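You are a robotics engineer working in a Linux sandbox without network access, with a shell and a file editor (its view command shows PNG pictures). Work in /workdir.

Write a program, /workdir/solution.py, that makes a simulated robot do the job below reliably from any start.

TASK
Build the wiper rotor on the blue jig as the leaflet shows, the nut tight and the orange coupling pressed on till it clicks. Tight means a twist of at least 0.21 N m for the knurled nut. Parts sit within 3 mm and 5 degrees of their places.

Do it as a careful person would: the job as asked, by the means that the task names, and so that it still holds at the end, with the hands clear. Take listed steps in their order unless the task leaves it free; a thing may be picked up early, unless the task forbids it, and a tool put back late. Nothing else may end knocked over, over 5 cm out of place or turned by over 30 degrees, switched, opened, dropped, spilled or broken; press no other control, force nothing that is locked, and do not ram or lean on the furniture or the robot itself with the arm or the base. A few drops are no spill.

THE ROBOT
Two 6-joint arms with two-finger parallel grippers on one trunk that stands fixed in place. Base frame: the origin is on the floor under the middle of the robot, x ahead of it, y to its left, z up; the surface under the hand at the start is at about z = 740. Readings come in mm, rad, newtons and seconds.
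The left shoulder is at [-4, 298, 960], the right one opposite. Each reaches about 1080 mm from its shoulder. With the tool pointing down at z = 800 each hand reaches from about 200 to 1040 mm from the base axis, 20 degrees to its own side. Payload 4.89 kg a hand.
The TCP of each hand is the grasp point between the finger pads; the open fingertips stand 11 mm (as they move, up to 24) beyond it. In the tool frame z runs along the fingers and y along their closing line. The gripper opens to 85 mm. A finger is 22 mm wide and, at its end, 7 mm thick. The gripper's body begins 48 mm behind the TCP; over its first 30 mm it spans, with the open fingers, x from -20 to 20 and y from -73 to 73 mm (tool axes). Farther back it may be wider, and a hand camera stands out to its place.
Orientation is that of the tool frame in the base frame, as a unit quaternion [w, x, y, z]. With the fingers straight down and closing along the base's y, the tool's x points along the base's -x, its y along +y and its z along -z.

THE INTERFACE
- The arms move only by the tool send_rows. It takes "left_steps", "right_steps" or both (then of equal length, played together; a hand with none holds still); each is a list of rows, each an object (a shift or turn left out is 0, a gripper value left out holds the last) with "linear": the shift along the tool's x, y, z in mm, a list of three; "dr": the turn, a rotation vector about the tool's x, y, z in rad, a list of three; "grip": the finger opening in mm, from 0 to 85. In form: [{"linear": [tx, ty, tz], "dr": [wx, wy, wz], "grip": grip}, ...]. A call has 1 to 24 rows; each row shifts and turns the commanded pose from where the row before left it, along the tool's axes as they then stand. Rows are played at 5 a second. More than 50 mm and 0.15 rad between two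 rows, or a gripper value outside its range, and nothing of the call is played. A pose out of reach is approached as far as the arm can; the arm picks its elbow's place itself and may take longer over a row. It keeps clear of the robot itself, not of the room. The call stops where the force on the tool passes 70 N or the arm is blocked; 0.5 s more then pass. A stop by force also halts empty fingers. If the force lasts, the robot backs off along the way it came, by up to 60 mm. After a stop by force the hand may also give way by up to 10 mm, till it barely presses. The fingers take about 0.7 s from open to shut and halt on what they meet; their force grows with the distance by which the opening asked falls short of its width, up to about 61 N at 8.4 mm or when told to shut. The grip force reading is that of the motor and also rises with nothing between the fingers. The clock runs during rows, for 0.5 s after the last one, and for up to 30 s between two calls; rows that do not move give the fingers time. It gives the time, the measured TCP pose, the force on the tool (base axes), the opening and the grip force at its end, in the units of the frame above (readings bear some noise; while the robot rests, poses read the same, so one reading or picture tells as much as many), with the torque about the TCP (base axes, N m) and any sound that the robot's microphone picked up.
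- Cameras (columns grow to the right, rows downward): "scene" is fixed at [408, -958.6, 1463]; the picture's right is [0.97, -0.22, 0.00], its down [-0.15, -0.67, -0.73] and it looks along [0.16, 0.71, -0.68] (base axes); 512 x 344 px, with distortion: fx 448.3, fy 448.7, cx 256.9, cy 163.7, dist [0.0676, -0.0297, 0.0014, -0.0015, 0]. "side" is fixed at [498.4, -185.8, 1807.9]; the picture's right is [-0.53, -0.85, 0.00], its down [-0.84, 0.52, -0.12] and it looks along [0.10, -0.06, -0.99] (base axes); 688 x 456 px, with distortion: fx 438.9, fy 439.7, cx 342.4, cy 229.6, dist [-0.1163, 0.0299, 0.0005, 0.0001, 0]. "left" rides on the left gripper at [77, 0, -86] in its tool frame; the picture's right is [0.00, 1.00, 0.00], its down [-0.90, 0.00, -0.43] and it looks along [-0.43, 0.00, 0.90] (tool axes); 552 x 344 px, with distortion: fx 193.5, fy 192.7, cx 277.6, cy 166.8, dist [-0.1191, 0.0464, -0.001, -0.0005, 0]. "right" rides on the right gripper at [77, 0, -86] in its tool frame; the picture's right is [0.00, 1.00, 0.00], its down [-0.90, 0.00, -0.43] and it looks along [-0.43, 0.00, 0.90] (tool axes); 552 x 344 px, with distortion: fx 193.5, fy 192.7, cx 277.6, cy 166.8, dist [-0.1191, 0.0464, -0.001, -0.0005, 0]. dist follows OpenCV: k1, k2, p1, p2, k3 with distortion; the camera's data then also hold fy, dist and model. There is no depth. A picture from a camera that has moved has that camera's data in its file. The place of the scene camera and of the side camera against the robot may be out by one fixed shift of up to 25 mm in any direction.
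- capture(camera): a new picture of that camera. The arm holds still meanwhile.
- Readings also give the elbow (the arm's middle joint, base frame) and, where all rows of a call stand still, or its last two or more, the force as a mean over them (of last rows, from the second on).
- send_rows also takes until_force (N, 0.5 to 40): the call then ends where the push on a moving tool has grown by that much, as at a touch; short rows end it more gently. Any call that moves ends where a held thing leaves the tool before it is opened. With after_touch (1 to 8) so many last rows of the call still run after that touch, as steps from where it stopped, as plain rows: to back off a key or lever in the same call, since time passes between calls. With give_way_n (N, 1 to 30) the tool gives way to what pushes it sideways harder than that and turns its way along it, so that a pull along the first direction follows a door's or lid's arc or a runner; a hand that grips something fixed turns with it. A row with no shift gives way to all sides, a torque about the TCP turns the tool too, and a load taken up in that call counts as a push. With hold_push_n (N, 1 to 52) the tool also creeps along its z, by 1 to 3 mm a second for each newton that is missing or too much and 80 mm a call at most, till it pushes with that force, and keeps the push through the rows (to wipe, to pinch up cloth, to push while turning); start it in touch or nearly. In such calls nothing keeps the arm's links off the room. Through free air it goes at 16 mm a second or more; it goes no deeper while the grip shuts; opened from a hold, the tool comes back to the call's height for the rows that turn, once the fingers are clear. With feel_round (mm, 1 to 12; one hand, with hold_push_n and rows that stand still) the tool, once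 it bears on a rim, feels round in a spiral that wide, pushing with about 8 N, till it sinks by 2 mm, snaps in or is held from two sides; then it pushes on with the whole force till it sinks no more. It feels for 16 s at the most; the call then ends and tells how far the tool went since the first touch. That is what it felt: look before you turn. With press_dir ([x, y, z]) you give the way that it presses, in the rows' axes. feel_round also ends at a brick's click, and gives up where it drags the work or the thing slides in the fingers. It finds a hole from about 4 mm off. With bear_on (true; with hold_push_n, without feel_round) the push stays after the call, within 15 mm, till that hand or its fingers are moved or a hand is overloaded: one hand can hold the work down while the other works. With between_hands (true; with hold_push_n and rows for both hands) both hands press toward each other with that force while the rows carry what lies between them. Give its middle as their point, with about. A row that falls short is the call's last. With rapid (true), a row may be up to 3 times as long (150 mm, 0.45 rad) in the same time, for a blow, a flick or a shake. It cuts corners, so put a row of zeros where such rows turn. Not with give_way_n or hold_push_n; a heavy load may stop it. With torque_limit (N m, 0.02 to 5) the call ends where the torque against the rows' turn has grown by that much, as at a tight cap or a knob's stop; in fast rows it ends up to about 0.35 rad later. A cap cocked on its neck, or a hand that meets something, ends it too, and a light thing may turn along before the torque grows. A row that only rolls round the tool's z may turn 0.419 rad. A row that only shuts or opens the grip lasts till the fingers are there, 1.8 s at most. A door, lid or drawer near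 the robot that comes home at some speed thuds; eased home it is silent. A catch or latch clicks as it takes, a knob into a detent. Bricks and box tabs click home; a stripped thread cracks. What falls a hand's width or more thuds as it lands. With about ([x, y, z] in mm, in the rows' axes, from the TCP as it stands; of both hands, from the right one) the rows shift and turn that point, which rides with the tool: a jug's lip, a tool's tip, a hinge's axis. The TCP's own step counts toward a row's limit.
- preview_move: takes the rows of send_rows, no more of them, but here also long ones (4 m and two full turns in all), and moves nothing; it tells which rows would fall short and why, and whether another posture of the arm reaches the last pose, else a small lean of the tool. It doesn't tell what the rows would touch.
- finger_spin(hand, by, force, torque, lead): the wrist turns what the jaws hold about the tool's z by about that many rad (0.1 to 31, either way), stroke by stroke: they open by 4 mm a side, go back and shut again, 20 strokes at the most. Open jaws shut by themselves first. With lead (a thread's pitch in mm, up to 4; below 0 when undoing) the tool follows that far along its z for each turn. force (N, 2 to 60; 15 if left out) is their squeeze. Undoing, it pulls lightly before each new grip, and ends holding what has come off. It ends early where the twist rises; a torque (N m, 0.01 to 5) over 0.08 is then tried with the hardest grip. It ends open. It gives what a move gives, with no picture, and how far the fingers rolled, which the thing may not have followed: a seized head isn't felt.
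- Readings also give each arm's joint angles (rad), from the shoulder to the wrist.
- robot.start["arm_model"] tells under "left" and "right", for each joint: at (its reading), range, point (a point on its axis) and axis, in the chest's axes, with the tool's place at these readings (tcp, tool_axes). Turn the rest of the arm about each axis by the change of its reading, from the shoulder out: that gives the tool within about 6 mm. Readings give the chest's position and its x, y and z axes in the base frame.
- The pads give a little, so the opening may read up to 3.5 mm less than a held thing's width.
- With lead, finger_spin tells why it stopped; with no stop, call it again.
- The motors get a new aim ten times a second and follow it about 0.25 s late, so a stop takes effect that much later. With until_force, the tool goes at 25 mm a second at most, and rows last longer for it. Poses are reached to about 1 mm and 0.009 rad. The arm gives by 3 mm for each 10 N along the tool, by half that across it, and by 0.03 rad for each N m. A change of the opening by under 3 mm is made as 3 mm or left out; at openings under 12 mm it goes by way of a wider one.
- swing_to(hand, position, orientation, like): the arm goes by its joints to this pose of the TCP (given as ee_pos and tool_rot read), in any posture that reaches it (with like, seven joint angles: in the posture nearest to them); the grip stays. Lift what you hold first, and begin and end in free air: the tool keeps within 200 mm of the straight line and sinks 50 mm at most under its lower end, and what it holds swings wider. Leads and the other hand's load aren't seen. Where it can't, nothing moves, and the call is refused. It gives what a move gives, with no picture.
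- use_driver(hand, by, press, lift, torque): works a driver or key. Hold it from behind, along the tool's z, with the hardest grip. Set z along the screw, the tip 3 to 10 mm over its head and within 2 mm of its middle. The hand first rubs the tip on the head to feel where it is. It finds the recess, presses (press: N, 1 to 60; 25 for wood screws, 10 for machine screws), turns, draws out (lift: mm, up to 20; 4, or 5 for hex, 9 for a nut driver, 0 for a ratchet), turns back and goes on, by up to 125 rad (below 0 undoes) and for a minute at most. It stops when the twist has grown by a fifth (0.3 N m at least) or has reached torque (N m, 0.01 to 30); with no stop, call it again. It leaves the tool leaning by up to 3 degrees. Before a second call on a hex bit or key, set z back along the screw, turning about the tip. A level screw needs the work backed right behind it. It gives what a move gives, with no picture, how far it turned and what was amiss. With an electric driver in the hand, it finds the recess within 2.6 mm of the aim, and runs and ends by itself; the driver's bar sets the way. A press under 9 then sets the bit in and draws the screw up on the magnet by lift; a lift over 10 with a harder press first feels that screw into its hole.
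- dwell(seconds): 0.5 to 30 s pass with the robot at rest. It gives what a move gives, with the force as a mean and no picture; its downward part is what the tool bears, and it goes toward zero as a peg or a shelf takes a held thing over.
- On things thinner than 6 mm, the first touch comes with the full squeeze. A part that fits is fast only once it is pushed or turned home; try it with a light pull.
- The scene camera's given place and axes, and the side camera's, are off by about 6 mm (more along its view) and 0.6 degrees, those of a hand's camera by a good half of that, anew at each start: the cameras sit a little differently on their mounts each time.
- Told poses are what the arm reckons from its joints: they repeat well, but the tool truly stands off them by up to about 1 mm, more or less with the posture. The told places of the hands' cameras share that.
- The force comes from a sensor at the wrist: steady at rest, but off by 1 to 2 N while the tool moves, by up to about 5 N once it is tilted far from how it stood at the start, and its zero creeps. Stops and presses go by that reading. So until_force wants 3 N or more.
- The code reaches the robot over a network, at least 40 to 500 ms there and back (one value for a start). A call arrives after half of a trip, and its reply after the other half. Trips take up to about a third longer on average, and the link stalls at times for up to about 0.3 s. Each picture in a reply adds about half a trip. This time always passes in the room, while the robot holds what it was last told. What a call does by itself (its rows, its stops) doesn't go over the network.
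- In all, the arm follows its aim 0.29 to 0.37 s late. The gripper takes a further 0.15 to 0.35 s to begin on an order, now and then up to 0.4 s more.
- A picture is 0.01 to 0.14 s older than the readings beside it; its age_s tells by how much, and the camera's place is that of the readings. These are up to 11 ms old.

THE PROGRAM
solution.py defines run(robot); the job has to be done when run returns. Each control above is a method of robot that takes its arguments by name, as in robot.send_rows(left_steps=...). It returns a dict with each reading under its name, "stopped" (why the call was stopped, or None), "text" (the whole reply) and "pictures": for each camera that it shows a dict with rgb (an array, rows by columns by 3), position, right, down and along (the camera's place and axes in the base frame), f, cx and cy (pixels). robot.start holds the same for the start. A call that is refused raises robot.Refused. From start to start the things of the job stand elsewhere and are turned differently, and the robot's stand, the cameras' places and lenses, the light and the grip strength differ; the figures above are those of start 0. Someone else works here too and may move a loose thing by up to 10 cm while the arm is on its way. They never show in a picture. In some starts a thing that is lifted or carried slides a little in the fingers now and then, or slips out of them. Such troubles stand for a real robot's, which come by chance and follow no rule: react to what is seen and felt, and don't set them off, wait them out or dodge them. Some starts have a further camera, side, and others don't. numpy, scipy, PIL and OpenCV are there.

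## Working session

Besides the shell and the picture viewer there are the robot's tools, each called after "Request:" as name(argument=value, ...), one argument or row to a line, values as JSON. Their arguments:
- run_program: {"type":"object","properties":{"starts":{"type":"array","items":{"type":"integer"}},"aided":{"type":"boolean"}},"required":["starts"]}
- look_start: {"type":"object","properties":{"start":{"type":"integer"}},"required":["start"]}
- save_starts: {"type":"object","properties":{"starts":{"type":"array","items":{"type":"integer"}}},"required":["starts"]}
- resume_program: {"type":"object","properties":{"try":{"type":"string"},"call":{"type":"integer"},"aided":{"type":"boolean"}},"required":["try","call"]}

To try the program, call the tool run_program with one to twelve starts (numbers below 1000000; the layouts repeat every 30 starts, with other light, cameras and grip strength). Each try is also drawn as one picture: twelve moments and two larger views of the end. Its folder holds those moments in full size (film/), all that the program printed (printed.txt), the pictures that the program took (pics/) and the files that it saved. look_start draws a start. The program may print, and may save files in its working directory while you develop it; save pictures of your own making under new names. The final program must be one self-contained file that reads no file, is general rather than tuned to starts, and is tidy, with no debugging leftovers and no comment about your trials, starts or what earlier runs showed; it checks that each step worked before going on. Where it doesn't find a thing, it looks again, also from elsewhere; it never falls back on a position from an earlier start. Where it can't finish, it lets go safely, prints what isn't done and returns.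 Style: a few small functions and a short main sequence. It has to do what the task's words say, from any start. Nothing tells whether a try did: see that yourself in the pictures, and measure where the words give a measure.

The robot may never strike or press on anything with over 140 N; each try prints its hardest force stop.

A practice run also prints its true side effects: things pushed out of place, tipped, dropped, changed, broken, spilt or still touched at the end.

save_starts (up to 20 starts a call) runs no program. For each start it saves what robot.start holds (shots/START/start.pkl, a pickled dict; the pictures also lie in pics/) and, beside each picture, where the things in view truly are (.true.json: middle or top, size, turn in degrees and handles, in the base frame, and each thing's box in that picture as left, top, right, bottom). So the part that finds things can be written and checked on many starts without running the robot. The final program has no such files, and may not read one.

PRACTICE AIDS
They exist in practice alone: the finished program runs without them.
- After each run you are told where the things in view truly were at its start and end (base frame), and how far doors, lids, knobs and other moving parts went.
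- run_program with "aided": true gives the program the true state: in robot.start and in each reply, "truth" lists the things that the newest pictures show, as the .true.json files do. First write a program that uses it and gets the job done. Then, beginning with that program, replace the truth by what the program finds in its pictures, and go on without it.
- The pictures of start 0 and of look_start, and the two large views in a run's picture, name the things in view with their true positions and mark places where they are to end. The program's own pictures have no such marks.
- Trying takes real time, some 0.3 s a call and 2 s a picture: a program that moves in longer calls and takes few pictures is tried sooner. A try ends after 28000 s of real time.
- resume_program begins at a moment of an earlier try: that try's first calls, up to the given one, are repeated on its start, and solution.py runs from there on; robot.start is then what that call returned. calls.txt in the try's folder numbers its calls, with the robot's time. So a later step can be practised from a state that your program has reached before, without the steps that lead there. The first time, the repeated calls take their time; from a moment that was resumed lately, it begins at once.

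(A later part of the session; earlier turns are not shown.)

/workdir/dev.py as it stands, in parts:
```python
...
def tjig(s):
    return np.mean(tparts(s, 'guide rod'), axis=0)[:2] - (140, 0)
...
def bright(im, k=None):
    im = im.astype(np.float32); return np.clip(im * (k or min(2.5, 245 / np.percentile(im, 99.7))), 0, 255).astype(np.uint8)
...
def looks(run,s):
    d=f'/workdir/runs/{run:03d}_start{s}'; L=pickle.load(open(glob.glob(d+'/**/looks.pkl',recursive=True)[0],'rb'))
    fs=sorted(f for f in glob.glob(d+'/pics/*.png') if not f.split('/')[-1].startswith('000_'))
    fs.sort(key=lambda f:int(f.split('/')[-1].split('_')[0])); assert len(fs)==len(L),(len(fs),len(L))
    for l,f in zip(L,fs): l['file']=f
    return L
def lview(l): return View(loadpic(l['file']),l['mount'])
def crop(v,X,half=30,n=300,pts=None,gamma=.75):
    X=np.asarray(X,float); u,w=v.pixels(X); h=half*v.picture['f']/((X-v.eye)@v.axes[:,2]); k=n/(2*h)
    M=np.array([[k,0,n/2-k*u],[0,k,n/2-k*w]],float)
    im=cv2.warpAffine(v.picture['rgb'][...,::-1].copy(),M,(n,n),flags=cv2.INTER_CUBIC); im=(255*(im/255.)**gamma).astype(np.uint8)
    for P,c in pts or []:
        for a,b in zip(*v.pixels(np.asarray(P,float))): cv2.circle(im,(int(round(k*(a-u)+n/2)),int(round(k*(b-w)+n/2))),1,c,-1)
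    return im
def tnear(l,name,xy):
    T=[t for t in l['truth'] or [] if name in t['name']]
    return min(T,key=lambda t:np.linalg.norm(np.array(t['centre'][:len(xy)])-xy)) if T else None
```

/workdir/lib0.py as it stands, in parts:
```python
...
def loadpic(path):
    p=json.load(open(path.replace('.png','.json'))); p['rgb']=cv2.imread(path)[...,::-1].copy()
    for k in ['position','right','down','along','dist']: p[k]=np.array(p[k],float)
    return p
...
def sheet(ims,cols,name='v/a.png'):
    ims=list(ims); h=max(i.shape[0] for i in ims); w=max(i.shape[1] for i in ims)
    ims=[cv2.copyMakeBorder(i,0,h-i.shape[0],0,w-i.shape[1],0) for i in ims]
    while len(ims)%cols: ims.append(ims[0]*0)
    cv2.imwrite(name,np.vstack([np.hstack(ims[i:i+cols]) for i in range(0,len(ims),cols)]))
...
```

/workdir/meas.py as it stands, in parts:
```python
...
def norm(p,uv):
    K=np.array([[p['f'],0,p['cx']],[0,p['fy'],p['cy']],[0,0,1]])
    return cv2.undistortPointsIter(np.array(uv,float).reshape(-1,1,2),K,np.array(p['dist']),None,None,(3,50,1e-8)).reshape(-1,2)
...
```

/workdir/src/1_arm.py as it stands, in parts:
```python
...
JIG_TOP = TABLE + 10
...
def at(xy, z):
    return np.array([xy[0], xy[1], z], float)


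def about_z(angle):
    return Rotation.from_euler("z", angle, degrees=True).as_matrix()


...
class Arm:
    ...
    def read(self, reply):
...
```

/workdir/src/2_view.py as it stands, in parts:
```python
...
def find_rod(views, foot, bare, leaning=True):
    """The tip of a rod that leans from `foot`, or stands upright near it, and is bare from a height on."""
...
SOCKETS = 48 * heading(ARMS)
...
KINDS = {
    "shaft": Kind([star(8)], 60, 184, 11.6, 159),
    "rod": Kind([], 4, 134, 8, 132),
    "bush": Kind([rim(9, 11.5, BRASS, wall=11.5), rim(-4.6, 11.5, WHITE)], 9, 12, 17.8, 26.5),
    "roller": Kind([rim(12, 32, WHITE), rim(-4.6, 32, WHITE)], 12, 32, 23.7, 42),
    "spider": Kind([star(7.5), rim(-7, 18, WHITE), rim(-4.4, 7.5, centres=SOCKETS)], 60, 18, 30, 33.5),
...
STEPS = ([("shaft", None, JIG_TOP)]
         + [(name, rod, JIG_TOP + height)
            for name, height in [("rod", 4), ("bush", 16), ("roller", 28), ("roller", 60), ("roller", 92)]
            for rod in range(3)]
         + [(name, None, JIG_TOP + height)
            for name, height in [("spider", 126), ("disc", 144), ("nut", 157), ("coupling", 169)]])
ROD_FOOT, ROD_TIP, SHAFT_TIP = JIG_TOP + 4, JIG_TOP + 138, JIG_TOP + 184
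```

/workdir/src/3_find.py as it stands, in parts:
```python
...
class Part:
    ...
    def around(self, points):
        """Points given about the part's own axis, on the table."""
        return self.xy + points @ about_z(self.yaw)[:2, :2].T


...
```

```bash
cd /workdir && ls runs && ls runs/016_start0 && tail -30 runs/016_start0/log.txt | cut -c1-220; echo; tail -32 runs/016_start6/log.txt | cut -c1-220
```

```text
003_start11
004_start11
005_start11
006_start11
007_start11
008_start11
009_start11
010_start11
011_start11
012_start11
013_start9
014_start0
014_start1
014_start11
014_start6
015_start11
016_start0
016_start1
016_start13
016_start26
016_start6
016_start9
calls.txt
film
film.png
log.txt
looks.pkl
pics
printed.txt
solution.py
#542 tip 2 [1.93, -0.22] 0.18
#542 in place spider [-0.03, 0.65] -0.42 0.75
#542 STEP 17 disc None 773.8
#546 hover disc [827.93, -61.55] [-1.63, -0.2] 0.61 yaw 15.0 tilt 0
#549 gripped [828.7, -61.2, 769.4] [0.77, 0.35, 0.4] 27.3 61.1 [-0.9, 0.3, 2.1]
#551 present disc 0.0 13.0
#552     width changed 27.3 0.0
#552     right [828.0, -62.2, 985.3] F [0.1, 0.3, 0.0] w 0.0 ['heard: thud'] stopped in row 4 (right hand): the held thing left the tool
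#552 LOST the disc slipped out of the fingers
#568 rods rod [ 848.4 -247.5] yaw 0.0 sc 0.32 rod [ 848.4 -216.5] yaw 0.0 sc 0.39 rod [ 878.8 -308.5] yaw 0.0 sc 0.41
#568 star [728.19, -243.71] 0.44999998807907104 0.4
#568 found coupling [ 570.  -233.8] yaw 0.0 sc 0.44 nut [ 827.9 -588.3] yaw 0.0 sc 0.41 disc [807.1 147.2] yaw 0.0 sc 0.71
#568 STEP 17 disc None 808.0
#572 hover disc [807.36, 145.58] [0.3, -1.57] 0.29 yaw 30.0 tilt 18
#572 LOST the disc is no longer where it was
#589 rods rod [ 848.4 -256.7] yaw 0.0 sc 0.29 rod [ 850.6 -213.3] yaw 0.0 sc 0.39 rod [ 878.8 -308.9] yaw 0.0 sc 0.42
#589 star [725.58, -245.46] 0.47999998927116394 0.43
#589 found coupling [ 569.4 -233.5] yaw 0.0 sc 0.51 nut [ 825.3 -588.9] yaw 0.0 sc 0.37 disc [807.1 147.2] yaw 0.0 sc 0.72
#589 STEP 17 disc None 840.5
#593 hover disc [808.17, 146.47] [1.11, -0.69] 0.34 yaw 30.0 tilt 18
#593 LOST the disc is no longer where it was
#610 rods rod [ 849.  -242.1] yaw 0.0 sc 0.30 rod [ 849.6 -214.9] yaw 0.0 sc 0.39 rod [ 878.  -308.7] yaw 0.0 sc 0.42
#610 star [729.6, -243.4] 0.44999998807907104 0.37
#610 found coupling [ 570.  -233.7] yaw 0.0 sc 0.51 nut [ 826.9 -589.1] yaw 0.0 sc 0.33 disc [807.1 147.2] yaw 0.0 sc 0.72
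#610 STEP 17 disc None 871.4
#614 hover disc [807.0, 145.95] [-0.06, -1.21] 0.28 yaw 30.0 tilt 18
#614 LOST the disc is no longer where it was
#631 rods rod [ 849.  -242.3] yaw 0.0 sc 0.32 rod [ 849.6 -214.5] yaw 0.0 sc 0.40 rod [ 878.8 -309.5] yaw 0.0 sc 0.40
#631 found coupling [ 570.2 -233.6] yaw 0.0 sc 0.57 nut [ 825.3 -589.4] yaw 0.0 sc 0.41 disc [807.1 147.2] yaw 0.0 sc 0.69
#631 STOPPED the disc is no longer where it was

#160 in place shaft [-0.32, -1.28] -0.13 0.37
#160 STEP 1 rod 0 250.4
#167 gripped [962.1, -198.9, 878.4] [0.69, 0.31, -0.12] 8.0 42.7 [0.1, -0.4, 0.5]
#169 present rod 112.5 8.31
#175 lowered [873.58, -198.97, 753.66] aim [873.82, -198.88] 752.0
#187 tip 0 [-0.2, -2.0] 0.55
#187 STEP 2 rod 1 287.9
#194 gripped [962.6, -155.8, 878.6] [0.58, 0.28, 0.08] 8.0 42.6 [0.1, 0.3, 0.4]
#196 present rod 0.0 13.55
#202     right [796.8, -156.9, 907.3] F [0.2, -0.5, 0.8] w 7.6 [] stopped in row 3 (right hand): TOUCH
#202 lowered [802.5, -156.87, 772.79] aim [801.8, -157.34] 752.0
#205     right [798.3, -157.6, 907.2] F [0.0, 0.0, 0.5] w 7.6 [] stopped in row 3 (right hand): TOUCH
#205 lowered [804.84, -157.3, 772.73] aim [803.8, -157.34] 752.0
#208     right [794.5, -157.2, 906.9] F [0.5, 0.1, 0.6] w 7.6 [] stopped in row 3 (right hand): TOUCH
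#208 lowered [800.51, -157.17, 772.4] aim [799.8, -157.34] 752.0
#211     right [796.2, -155.4, 907.2] F [0.2, 0.0, 0.9] w 8.0 [] stopped in row 3 (right hand): TOUCH
#211 lowered [802.74, -155.64, 772.73] aim [801.8, -155.34] 752.0
#214     right [796.5, -159.2, 907.0] F [0.5, 0.3, 1.4] w 7.6 [] stopped in row 3 (right hand): TOUCH
#214 lowered [803.04, -159.44, 772.53] aim [801.8, -159.34] 752.0
#217     right [799.4, -157.3, 907.0] F [0.2, 0.1, 0.7] w 7.6 [] stopped in row 3 (right hand): TOUCH
#217 lowered [806.47, -157.54, 772.55] aim [805.3, -157.34] 752.0
#220     right [793.4, -156.9, 906.6] F [0.4, 0.0, 1.3] w 7.6 [] stopped in row 3 (right hand): TOUCH
#220 lowered [800.47, -157.14, 772.15] aim [798.3, -157.34] 752.0
#223     right [798.5, -155.0, 906.8] F [0.3, -0.2, 0.6] w 8.0 [] stopped in row 3 (right hand): TOUCH
#223 lowered [806.15, -154.14, 772.39] aim [804.28, -154.87] 752.0
#226     right [794.1, -159.7, 906.9] F [0.4, 0.2, 1.1] w 8.0 [] stopped in row 3 (right hand): TOUCH
#226 lowered [802.54, -160.74, 772.54] aim [799.33, -159.82] 752.0
#229     right [793.8, -155.1, 906.7] F [0.1, 0.1, 1.3] w 8.0 [] stopped in row 3 (right hand): TOUCH
#229 lowered [801.71, -154.27, 772.3] aim [799.33, -154.87] 752.0
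#232     right [799.2, -160.1, 906.6] F [0.2, 0.0, 0.9] w 8.0 [] stopped in row 3 (right hand): TOUCH
#232 lowered [807.64, -160.34, 772.23] aim [804.28, -159.82] 752.0
#233 STOPPED the rod does not go into its place
```

View /workdir/start0/pics/000_scene.png

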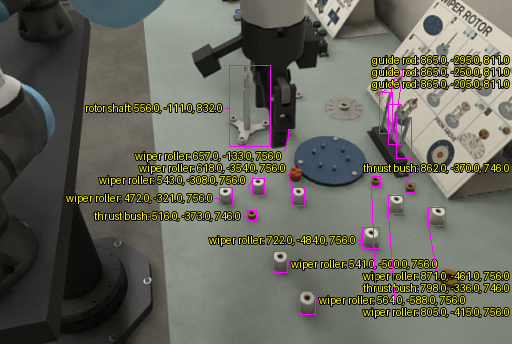

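```bash
cd /workdir && cat > t14.py <<'E'
from dev import *
L=looks(16,6)
for l in L[-14:]:
    print(l['call'],l['tag'][:2],l['pos'],l['yaw'],l['tilt'],l['width'],[(t['name'],t['centre'],t.get('tilt')) for t in l['truth'] if 'rod' in t['name'] or 'shaft' in t['name']])
ims=[cv2.resize(bright(loadpic(l['file'])['rgb'][...,::-1]),None,fx=1.4,fy=1.4) for l in L if l['tag'][0] in('lifted','over') and l['tag'][1]=='rod']
sheet(ims,2)
E
python3 t14.py; cat runs/016_start6/printed.txt | tail
```

```text
154 ('inspect', 'shaft') [ 864.8 -127.9  985. ] 0.0 0.0 84.8 [('rotor shaft', [837.0, -200.0, 842.0], 0), ('guide rod', [965.0, -155.0, 811.0], 0), ('guide rod', [965.0, -200.0, 811.0], 0), ('guide rod', [965.0, -245.0, 811.0], 0)]
156 ('inspect', 'shaft') [ 829.8 -156.   984.9] 0.0 0.0 84.8 [('rotor shaft', [837.0, -200.0, 842.0], 0), ('guide rod', [965.0, -155.0, 811.0], 0), ('guide rod', [965.0, -200.0, 811.0], 0), ('guide rod', [965.0, -245.0, 811.0], 0)]
158 ('inspect', 'shaft') [ 829.7 -242.4  985.1] 0.0 0.0 84.8 [('rotor shaft', [837.0, -200.0, 842.0], 0), ('guide rod', [965.0, -155.0, 811.0], 0), ('guide rod', [965.0, -200.0, 811.0], 0), ('guide rod', [965.0, -245.0, 811.0], 0)]
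160 ('inspect', 'shaft') [ 902.8 -283.   985. ] 0.0 0.0 84.8 [('rotor shaft', [837.0, -200.0, 842.0], 0), ('guide rod', [965.0, -155.0, 811.0], 0), ('guide rod', [965.0, -200.0, 811.0], 0), ('guide rod', [965.0, -245.0, 811.0], 0)]
164 ('hover', 'rod') [ 961.  -199.   918.3] 0.0 18 21.2 [('rotor shaft', [837.0, -200.0, 842.0], 0), ('guide rod', [965.0, -155.0, 811.0], 0), ('guide rod', [965.0, -200.0, 811.0], 0), ('guide rod', [965.0, -245.0, 811.0], 0)]
169 ('lifted', 'rod') [ 961.1 -198.7  919.3] 0.0 18 8.0 [('rotor shaft', [837.0, -200.0, 842.0], 0), ('guide rod', [965.0, -155.0, 811.0], 0), ('guide rod', [964.0, -199.0, 852.0], 0), ('guide rod', [965.0, -245.0, 811.0], 0)]
173 ('over', 'rod') [ 876.1 -204.5  908.3] 112.5 18 8.0 [('rotor shaft', [837.0, -200.0, 842.0], 0), ('guide rod', [965.0, -155.0, 811.0], 0), ('guide rod', [874.0, -201.0, 842.0], 1), ('guide rod', [965.0, -245.0, 811.0], 0)]
181 ('inspect', 'rod') [ 865.  -127.4  984.7] 0.0 0.0 85.2 [('rotor shaft', [837.0, -200.0, 842.0], 0), ('guide rod', [965.0, -155.0, 811.0], 0), ('guide rod', [873.0, -201.0, 821.0], 0), ('guide rod', [965.0, -245.0, 811.0], 0)]
183 ('inspect', 'rod') [ 829.3 -156.1  984.7] 0.0 0.0 85.2 [('rotor shaft', [837.0, -200.0, 842.0], 0), ('guide rod', [965.0, -155.0, 811.0], 0), ('guide rod', [873.0, -201.0, 821.0], 0), ('guide rod', [965.0, -245.0, 811.0], 0)]
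185 ('inspect', 'rod') [ 828.7 -241.5  985.8] 0.0 0.0 85.2 [('rotor shaft', [837.0, -200.0, 842.0], 0), ('guide rod', [965.0, -155.0, 811.0], 0), ('guide rod', [873.0, -201.0, 821.0], 0), ('guide rod', [965.0, -245.0, 811.0], 0)]
187 ('inspect', 'rod') [ 902.7 -284.9  983.8] 0.0 0.0 85.2 [('rotor shaft', [837.0, -200.0, 842.0], 0), ('guide rod', [965.0, -155.0, 811.0], 0), ('guide rod', [873.0, -201.0, 821.0], 0), ('guide rod', [965.0, -245.0, 811.0], 0)]
191 ('hover', 'rod') [ 962.1 -155.8  918.5] 7.5 18 21.6 [('rotor shaft', [837.0, -200.0, 842.0], 0), ('guide rod', [965.0, -155.0, 811.0], 0), ('guide rod', [873.0, -201.0, 821.0], 0), ('guide rod', [965.0, -245.0, 811.0], 0)]
196 ('lifted', 'rod') [ 962.3 -156.1  918.7] 7.5 18 7.6 [('rotor shaft', [837.0, -200.0, 842.0], 0), ('guide rod', [965.0, -155.0, 832.0], 1), ('guide rod', [873.0, -201.0, 821.0], 0), ('guide rod', [965.0, -245.0, 811.0], 0)]
200 ('over', 'rod') [ 796.8 -158.1  908. ] 0.0 18 7.6 [('rotor shaft', [837.0, -200.0, 842.0], 0), ('guide rod', [801.0, -158.0, 821.0], 1), ('guide rod', [873.0, -201.0, 821.0], 0), ('guide rod', [965.0, -245.0, 811.0], 0)]
Stopped: the rod does not go into its place.  Not done: rod, rod, bush, bush, bush, roller, roller, roller, roller, roller, roller, roller, roller, roller, spider, disc, nut, couplingTraceback (most recent call last):
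  File "/workdir/t14.py", line 5, in <module>
    ims=[cv2.resize(bright(loadpic(l['file'])['rgb'][...,::-1]),None,fx=1.4,fy=1.4) for l in L if l['tag'][0] in('lifted','over') and l['tag'][1]=='rod']
                                                                                                  ~~~~~~~~^^^
TypeError: 'NoneType' object is not subscriptable
```

View /workdir/v/a.png

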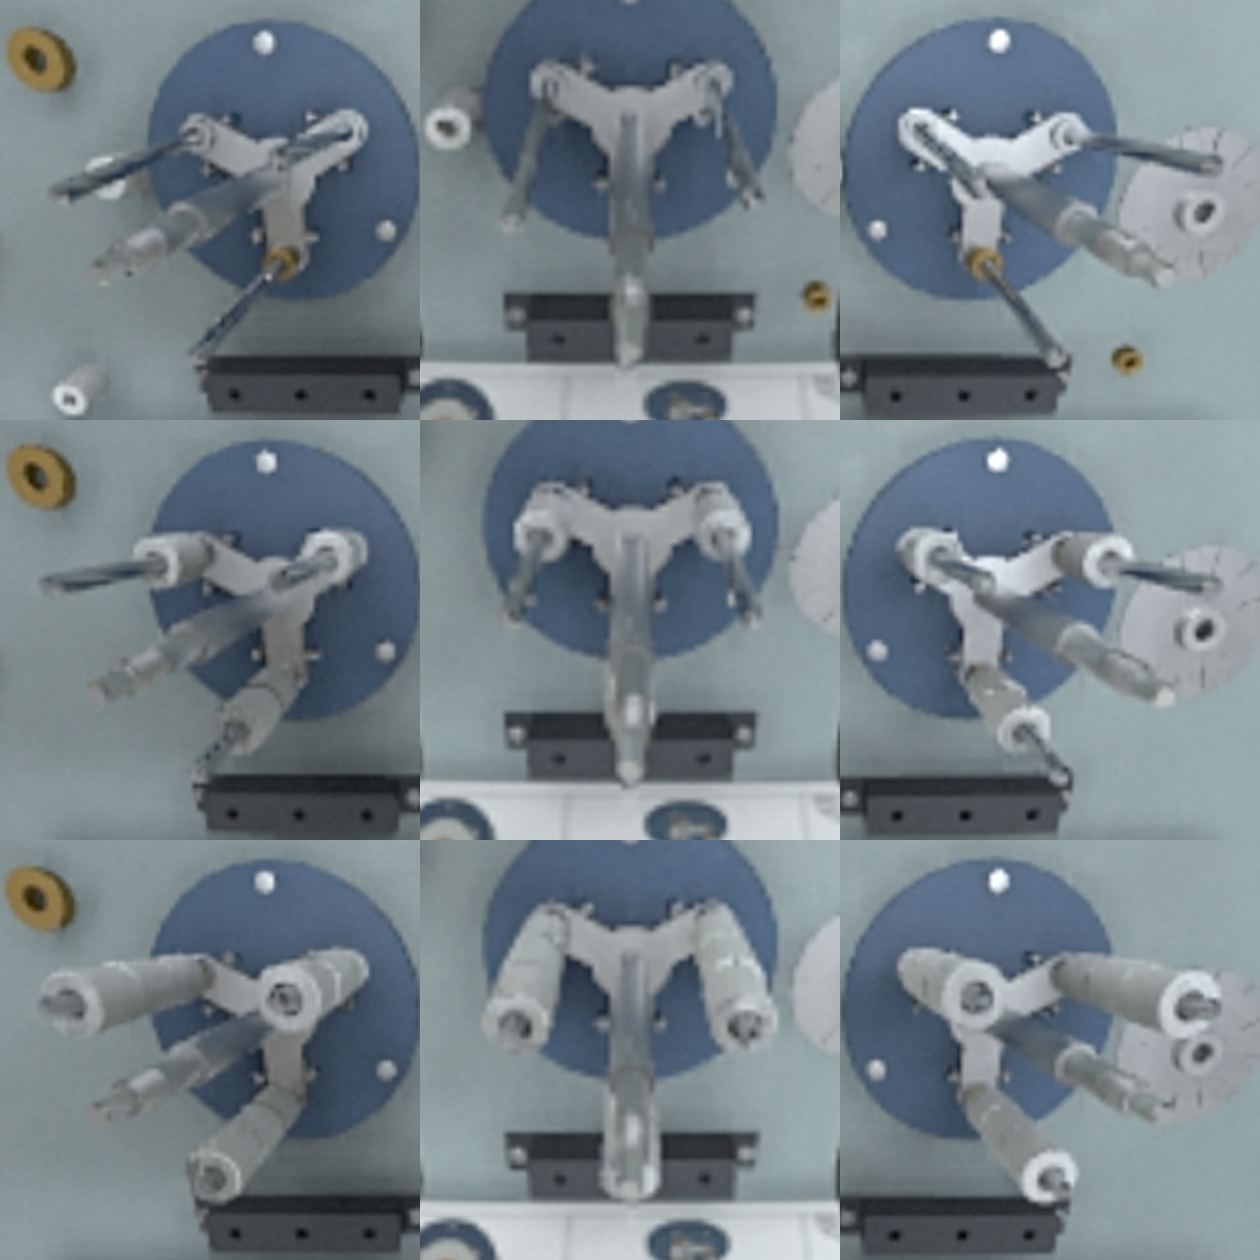

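View /workdir/runs/016_start6/film.png

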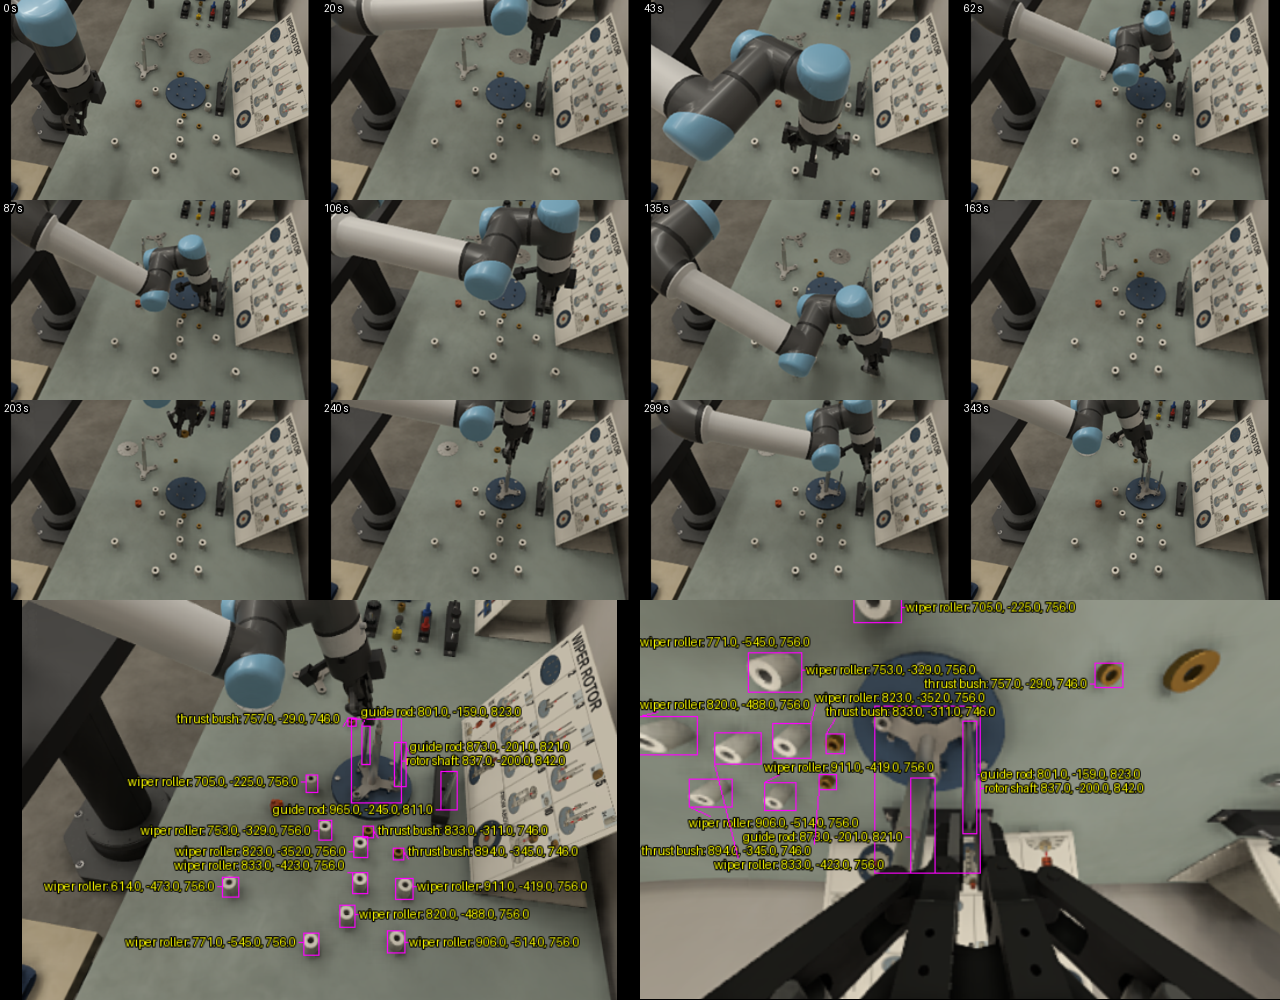

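```bash
cd /workdir && cat > t14.py <<'E'
from dev import *
H={'rod':67,'roller':16,'bush':6,'shaft':92,'spider':9,'disc':6.5,'nut':6,'coupling':13.5}
for run,s in [(15,11),(16,0),(16,6),(16,9),(16,13),(16,26)]:
    L=looks(run,s); out=[]
    for l in L:
        if l['tag'] and l['tag'][0] in('lifted','over','threaded') and l['width']<40:
            n=l['tag'][1]; t=tnear(l,n,l['pos']-(0,0,KINDS[n].hang-H[n]))
            if t is None: out.append(f"{n[:3]}?"); continue
            d=np.array(t['centre'])-l['pos']; d[2]+=KINDS[n].hang-H[n]
            dx=about_z(-l['yaw'])@d
            out.append("%s %s(%.0f,%.0f,%.0f|%d)"%(n[:3],l['tag'][0][0],*dx,t.get('tilt',0)))
    print(run,s,' '.join(out)); print()
E
python3 t14.py; grep -h "gripped" runs/016_*/log.txt | awk '{print $(NF-3)}' | sort -n | uniq -c | head -50 | tr '\n' ' '
```

```text
15 11 sha l(-5,10,-0|0) sha o(-6,10,1|0) rod l(-1,-1,-0|0) rod o(-1,-0,-0|0) rod l(-0,-0,0|0) rod o(-1,-0,-0|0) rod l(-0,0,0|0) rod o(0,0,1|0) bus l(3,0,-1|0) bus o(3,-0,-1|0) bus t(3,-0,0|0) bus l(3,0,0|0) bus o(3,-0,0|0) bus t(3,0,0|1) bus l(2,0,-0|0) bus o(2,-0,-0|0) bus t(1,0,-0|0) rol l(1,-0,0|1) rol o(1,-0,-0|0) rol t(1,0,-0|0) rol l(0,0,0|1) rol o(-0,-0,0|0) rol t(0,-0,0|0) rol l(1,0,0|0) rol o(1,-0,-0|0) rol t(1,0,0|0) rol l(1,-0,0|0) rol o(1,0,-0|0) rol t(1,-0,0|0) rol l(1,0,-0|1) rol o(1,-0,0|0) rol t(1,-0,-0|0) rol l(1,-0,-0|0) rol o(1,-0,-0|0) rol t(1,-0,-0|0) rol l(-0,-0,-0|0) rol o(0,-0,0|0) rol t(0,-0,0|0) rol l(1,-0,0|0) rol o(1,-0,0|0) rol t(2,-0,-0|0) rol l(2,0,0|1) rol o(1,-0,-0|0) rol t(1,-0,-0|0) spi? spi? dis? dis? nut? nut? cou? cou?

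16 0 cou? cou? sha l(-9,-8,-0|0) sha o(-9,-8,0|0) rod l(-1,0,-0|0) rod o(-1,0,-1|0) rod l(-0,0,0|0) rod o(-1,-1,0|0) rod l(-1,0,0|0) rod o(0,0,0|0) bus l(1,-0,0|0) bus o(1,1,-0|0) bus t(1,-0,0|0) bus l(2,-0,-0|1) bus o(2,-0,1|0) bus t(2,0,1|0) bus l(1,-0,0|0) bus o(0,0,-0|1) bus t(0,0,0|1) rol l(1,0,-0|0) rol o(2,0,1|0) rol t(1,-0,0|0) rol l(2,0,0|0) rol o(2,-0,0|0) rol t(2,-0,-1|0) rol l(2,-0,0|0) rol o(1,0,-0|0) rol t(1,-0,0|0) rol l(2,0,0|0) rol o(1,1,1|0) rol t(2,-0,0|0) rol l(2,-0,0|0) rol o(1,-0,-0|0) rol t(2,0,0|0) rol l(2,0,0|1) rol o(2,-0,0|0) rol t(1,0,0|0) rol l(1,1,1|0) rol o(2,0,-0|0) rol t(1,0,0|0) rol l(2,-1,-0|0) rol o(2,0,0|1) rol t(1,0,0|0) rol l(1,0,1|0) rol o(2,-0,1|0) rol t(2,0,0|0) spi? spi? dis?

16 6 bus l(2,-1,-5|1) bus o(1,-1,-5|1) rol l(7,-0,-2|1) rol o(7,-0,-2|0) rol l(3,-0,-1|0) rol o(3,-1,-1|0) rol l(7,-1,-3|0) rol o(7,0,-3|0) dis? dis? nut? nut? sha l(12,3,0|0) sha o(12,2,-1|1) rod l(3,-0,-2|0) rod o(4,1,-1|1) rod l(3,1,-22|1) rod o(4,0,-22|1)

16 9 bus l(3,0,-6|0) bus o(3,0,-6|0) sha l(-12,-2,-0|0) sha o(-12,-3,-1|0) rod l(-1,0,0|0) rod o(-1,-0,-0|0) rod l(-1,-1,0|0) rod o(-1,0,1|0) rod l(-0,-0,-0|0) rod o(0,-0,0|0) bus l(4,-1,-0|0) bus o(4,-1,-0|0) bus t(5,-0,0|0) bus l(-0,0,-0|0) bus o(-1,0,0|0) bus t(-1,-0,-0|0) bus l(1,-1,-0|0) bus o(2,-0,-0|0) bus t(2,-1,-0|0) rol l(-0,1,0|1) rol o(0,-1,0|1) rol t(0,0,0|1) rol l(2,-0,-0|0) rol o(2,0,-0|0) rol t(1,-0,-1|0) rol l(2,-0,0|1) rol o(2,-0,-0|0) rol t(2,0,-0|0) rol l(1,-0,0|0) rol o(1,-0,-0|1) rol t(2,0,-0|0) rol l(2,0,0|0) rol o(2,0,-0|0) rol t(2,-0,-0|0) rol l(1,-0,-1|1) rol o(1,1,-1|0) rol t(2,0,-0|0) rol l(1,-0,0|1) rol o(2,-0,-0|0) rol t(2,-0,-0|0) rol l(3,0,0|0) rol o(3,-0,2|0) rol t(2,-0,1|0) rol l(2,-0,0|1) rol o(3,-0,1|0) rol t(2,0,-0|0) spi? spi? dis? dis? nut? nut? cou? cou?

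16 13 bus l(4,-0,-5|0) bus o(5,0,-5|0) dis? dis? cou? cou? sha l(8,-10,1|1) sha o(7,-10,1|0) rod l(0,-0,0|0) rod o(2,0,0|0) rod l(-0,-0,1|0) rod o(-0,-0,0|0) rod l(-1,-0,-0|0) rod o(-1,-0,-1|0) bus l(3,-0,-1|0) bus o(2,0,-0|0) bus t(2,-0,2|0) bus l(2,-0,0|0) bus o(2,0,-0|0) bus t(2,0,0|0) bus l(3,0,-1|0) bus o(2,-0,-1|1) bus t(2,0,-1|1) rol l(2,-0,0|0) rol o(2,-0,-0|1) rol t(2,0,1|0) rol l(2,0,0|0) rol o(2,-0,-0|0) rol t(2,-0,-0|0) rol l(2,-0,0|0) rol o(2,1,-1|1) rol t(2,-0,-0|1) rol l(2,-0,-0|0) rol o(3,0,-1|0) rol t(3,-0,-0|0) rol l(2,0,0|0) rol o(2,-1,1|1) rol t(2,0,0|0) rol l(2,-1,1|1) rol o(3,-0,0|0) rol t(3,0,0|0) rol l(3,1,-0|0) rol o(3,-0,-1|1) rol t(3,-0,-0|0) rol l(2,0,-0|0) rol o(2,-0,1|0) rol t(3,-0,0|0) rol l(2,-0,0|0) rol o(2,-0,-1|1) rol t(2,0,-0|1) spi? spi?

16 26 bus l(3,-0,-5|0) bus o(3,-0,-5|0) rol l(6,-0,-1|1) rol l(5,-0,-2|0) rol o(5,-1,-2|0) rol l(5,-0,-2|0) rol o(5,-0,-3|0) spi? spi?

      1 36.4       2 36.6       2 36.7       6 36.8       4 36.9       1 37.0       1 37.1       2 37.2       1 37.4       1 37.6       1 42.3       2 42.6       1 42.7       2 42.8       2 42.9       1 43.0       4 47.3       1 47.4       1 47.5       1 47.6       4 47.8       2 47.9       1 48.0       2 48.1       2 48.2       1 48.3       1 48.5       1 60.2       4 60.3       1 60.4       1 60.5       1 60.6       4 60.7       3 60.8       1 60.9       2 61.1       1 61.2       1 66.3       1 66.7       2 66.8       1 66.9       1 67.0 
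```

```bash
cd /workdir
cat t12.py; sed -n 1,200p runs/016_start9/log.txt | grep -E "tip|STEP" | cut -c1-70 | paste - - - - | tail -16; tail -42 runs/016_start9/log.txt | cut -c1-200
```

```text
from dev import *
L=looks(15,11); I=[l for l in L if l['tag'] and l['tag'][0]=='inspect']; J=np.array([575,-299.6])
print(I[12]['truth'][1])
for i in range(3,17):
    G=I[3*i:3*i+3]; out=[]
    for k in range(3):
        t=tnear(G[-1],'guide rod',at(J+SOCKETS[k],821)); out.append((np.round(2*(np.array(t['centre'][:2])-J-SOCKETS[k])).tolist(),t.get('tilt')))
    print(G[0]['call'],G[0]['tag'][1:],out)
ims=[]
for i in (4,10,15):
    for l in I[3*i:3*i+3]:
        ims.append(crop(lview(l),at(J,850),85,420))
sheet(ims,3)
#128 tip 0 [-1.8, 1.0] 0.59	#128 tip 1 [-1.4, -0.6] 0.69	#128 STEP 3 rod 2 182.5	#155 tip 0 [-1.4, 1.0] 0.58
#155 tip 1 [-1.6, 1.2] 0.68	#155 tip 2 [-7.2, -5.0] 0.65	#155 STEP 4 bush 0 219.0	#185 tip 0 [-1.2, 0.8] 0.62
#185 tip 1 [-1.0, 0.6] 0.69	#185 tip 2 [-7.2, -4.4] 0.66	#185 STEP 5 bush 1 261.1	#215 tip 0 [-1.4, 1.4] 0.63
#215 tip 1 [-1.6, 1.6] 0.71	#215 tip 2 [-7.6, -5.2] 0.65	#215 STEP 6 bush 2 306.5	#245 tip 0 [-1.2, 2.2] 0.63
#245 tip 1 [-1.8, -1.0] 0.7	#245 tip 2 [-1.2, -0.2] 0.66	#245 STEP 7 roller 0 349.8	#275 tip 0 [-2.0, -4.0] 0.64
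#275 tip 1 [-1.4, -0.4] 0.7	#275 tip 2 [-0.6, -0.2] 0.65	#275 STEP 8 roller 1 392.6	#305 tip 0 [-0.8, -3.6] 0.63
#305 tip 1 [-1.4, 0.0] 0.7	#305 tip 2 [-0.4, 0.0] 0.67	#305 STEP 9 roller 2 436.6	#335 tip 0 [-1.4, -3.8] 0.61
#335 tip 1 [-2.0, -0.4] 0.69	#335 tip 2 [-0.6, -1.0] 0.62	#335 STEP 10 roller 0 481.3	#365 tip 0 [0.6, 1.4] 0.65
#365 tip 1 [-1.2, -0.6] 0.68	#365 tip 2 [-0.6, 0.6] 0.62	#365 STEP 11 roller 1 522.3	#395 tip 0 [0.6, 1.8] 0.66
#395 tip 1 [0.2, 3.4] 0.69	#395 tip 2 [-0.2, 1.2] 0.64	#395 STEP 12 roller 2 566.1	#425 tip 0 [0.0, 0.6] 0.66
#425 tip 1 [0.0, 2.8] 0.69	#425 tip 2 [0.2, -1.2] 0.63	#425 STEP 13 roller 0 611.0	#455 tip 0 [1.07, 0.83] 0.74
#455 tip 1 [0.0, 3.2] 0.68	#455 tip 2 [3.8, 10.2] 0.62	#455 STEP 14 roller 1 656.2	#485 tip 0 [1.36, 0.65] 0.76
#485 tip 1 [0.54, -0.46] 0.86	#485 tip 2 [4.8, 12.4] 0.61	#485 STEP 15 roller 2 698.8	#515 tip 0 [1.03, 0.94] 0.67
#515 tip 1 [0.41, -0.35] 0.75	#515 tip 2 [-0.04, -0.77] 0.12	#515 STEP 16 spider None 741.3	#554 tip 0 [2.25, 6.42] 0.23
#554 tip 1 [1.33, 0.89] 0.27	#554 tip 2 [3.95, -1.74] 0.23	#554 STEP 17 disc None 794.7	#581 tip 0 [2.57, -2.61] 0.18
#581 tip 1 [2.4, 3.44] 0.24	#581 tip 2 [0.84, 1.57] 0.17	#581 STEP 18 nut None 832.0	
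#554 tip 2 [3.95, -1.74] 0.23
#554 in place spider [0.34, 0.22] 1.61 0.74
#554 STEP 17 disc None 794.7
#558 hover disc [732.87, -49.77] [-1.89, -1.22] 0.62 yaw 22.5 tilt 0
#561 gripped [732.5, -49.7, 768.7] [-0.37, 0.07, -0.3] 26.8 36.7 [0.5, -0.1, 0.3]
#563 present disc 7.5 12.39
#569     right [675.0, -199.4, 923.0] F [0.1, -0.5, -1.8] w 26.8 [] stopped in row 12 (right hand): TOUCH
#569 lowered [675.05, -199.34, 894.0] aim [674.76, -199.05] 892.0
#581 tip 0 [2.57, -2.61] 0.18
#581 tip 1 [2.4, 3.44] 0.24
#581 tip 2 [0.84, 1.57] 0.17
#581 in place disc [0.57, 0.83] 0.02 0.6
#581 STEP 18 nut None 832.0
#585 hover nut [565.63, -289.26] [-0.84, 0.06] 0.44 yaw 0.0 tilt 0
#588 gripped [565.9, -289.3, 765.6] [0.27, -0.04, -0.4] 31.6 36.9 [0.6, -0.5, -0.1]
#590 present nut 7.5 17.0
#596     right [674.4, -199.5, 943.1] F [-0.3, -1.9, 0.4] w 31.2 [] stopped in row 7 (right hand): TOUCH
#596 lowered [674.35, -199.5, 917.1] aim [674.76, -199.05] 915.0
#597 spin [675.1, -199.3, 938.6] 18.33 xes: [[1.0, 0.0, 0.0], [0.0, 1.0, 0.0], [0.0, 0.0, 1.0]]
fingers rolled: 18.326
strokes: 7
#598 spin [675.5, -199.2, 934.0] 15.71 xes: [[1.0, 0.0, 0.0], [0.0, 1.0, 0.0], [0.0, 0.0, 1.0]]
fingers rolled: 15.708
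strokes: 6
#599     right [675.5, -199.5, 933.7] F [0.6, -0.3, -0.7] w 47.2 [] the twist at the wrist rose to the torque asked for
#599 spin [675.5, -199.5, 933.7] 3.54 gers rolled: 3.543
strokes: 4
stopped: the twist at the wrist rose to the torque asked for
#609 tip 0 [1.28, -2.94] 0.26
#609 tip 1 [0.04, 3.59] 0.19
#609 tip 2 [-1.23, 0.89] 0.13
#609 in place nut [-1.1, -0.07] 0.02 0.5
#609 STEP 19 coupling None 1031.3
#613 hover coupling [821.92, -459.27] [-0.94, -0.36] 0.8 yaw -15.0 tilt 0
#616 gripped [822.1, -459.9, 768.9] [0.18, -0.63, -0.1] 25.6 36.9 [0.3, -0.5, 0.1]
#618 present coupling 7.5 32.0
#624     right [674.7, -199.4, 958.0] F [0.9, -0.3, 0.3] w 25.6 [] stopped in row 4 (right hand): TOUCH
#624 lowered [674.66, -199.64, 929.0] aim [674.76, -199.05] 925.5
#625 press 20 [675.17, -199.63, 923.1] [-3.3, -1.3, 18.7]
#626     right [675.5, -199.6, 944.1] F [-3.7, -3.2, 29.9] w 25.2 ['heard: snap'] 
#626 press 30 [675.74, -199.64, 915.1] [-3.7, -3.2, 29.9]
#628 STOPPED the hand did not get to its place
```

```bash
cd /workdir && cat > t15.py <<'E'
from dev import *
import re
def sets():
    out=[]
    for run,s in [(16,0),(16,9),(16,13),(16,6)]:
        L=looks(run,s); I=[l for l in L if l['tag'] and l['tag'][0]=='inspect']
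        log=open(f'runs/{run:03d}_start{s}/log.txt').read()
        m=re.search(r'jig \[ *([-\d.]+) +([-\d.]+) *\] yaw ([-\d.]+)',log); J=Part('jig',np.array([float(m[1]),float(m[2])]),float(m[3]))
        for i in range(len(I)//4):
            G=I[4*i:4*i+4]
            if i>15: break
            V=[lview(l) for l in G]
            for k in range(min(i,3)):
                t=tnear(G[-1],'guide rod',at(tjig(s)+SOCKETS[k],821))
                lean=2*(np.array(t['centre'][:2])-tjig(s)-SOCKETS[k])
                bare=max([JIG_TOP+16]+[z+KINDS[n].height for n,r,z in STEPS[:i+1] if r==k and n!='rod'])
                out.append(dict(s=s,i=i,k=k,V=V,J=J,true=tjig(s)+SOCKETS[k]+lean,lean=lean,bare=bare,seat=J.around(SOCKETS[k]),tilt=t['tilt']))
    return out
if __name__=='__main__':
    S=sets()
    for d in S:
        f=find_rod(d['V'],at(d['seat'],ROD_FOOT),min(d['bare']+3,ROD_TIP-12))
        e=f.xy-d['true']
        if np.linalg.norm(e)>2.2: print(d['s'],d['i'],d['k'],d['bare'],d['lean'],d['tilt'],'err',e,round(f.score,2))
    print(len(S))
    d=[d for d in S if d['s']==9 and d['i']==13 and d['k']==2][0]
    ims=[crop(v,at(d['J'].xy,850),75,450) for v in d['V']]
    d=[d for d in S if d['s']==13 and d['i']==15 and d['k']==2][0]
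    ims+=[crop(v,at(d['J'].xy,850),75,450) for v in d['V'][:2]]
    sheet(ims,3)
E
python3 t15.py
```

```text
0 7 1 778.0 [-0.    2.86] 0 err [-2.   -1.36] 0.72
0 14 1 874.0 [2.   0.86] 0 err [-2.6   1.44] 0.77
0 15 1 874.0 [2.   0.86] 0 err [-2.6   0.44] 0.78
0 15 2 874.0 [2.   1.14] 0 err [-2.4  -0.44] 0.72
9 7 0 810.0 [ 0. -2.] 2 err [-2.2 -1.1] 0.64
9 13 2 842.0 [0.   1.14] 0 err [ 3.4  10.16] 0.62
9 14 2 842.0 [0.   1.14] 0 err [ 4.6  12.36] 0.61
9 15 0 874.0 [0. 2.] 1 err [0.8 2.3] 0.71
13 1 0 766.0 [-8.  6.] 5 err [-2.8  -1.32] 0.61
13 2 0 766.0 [-8.  6.] 5 err [-2.8  -1.12] 0.59
13 3 0 766.0 [-8.  6.] 5 err [-2.2   0.48] 0.6
13 4 0 778.0 [0. 2.] 0 err [-1.8  -1.92] 0.62
13 4 2 766.0 [0.   1.14] 0 err [-1.33 -3.18] 0.66
13 5 2 766.0 [0.   1.14] 0 err [-1.73 -1.38] 0.64
13 7 0 810.0 [0. 2.] 0 err [-1.6  -1.92] 0.65
13 7 2 778.0 [0.   1.14] 0 err [-2.53 -0.98] 0.7
13 8 2 778.0 [0.   1.14] 0 err [-2.33 -1.38] 0.67
13 9 0 810.0 [0. 2.] 0 err [-1.4  -2.12] 0.64
13 11 2 810.0 [0.   1.14] 0 err [-1.33 -1.78] 0.63
13 12 2 842.0 [ 0.   -2.86] 2 err [-1.93 -1.18] 0.66
13 13 2 842.0 [ 0.   -2.86] 2 err [-1.93 -2.18] 0.65
13 14 2 842.0 [ 0.   -2.86] 2 err [-1.73 -2.78] 0.66
13 15 0 874.0 [2. 2.] 1 err [-6.   -5.12] 0.66
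13 15 2 874.0 [0.   1.14] 0 err [-7.53 -6.78] 0.71
127
```

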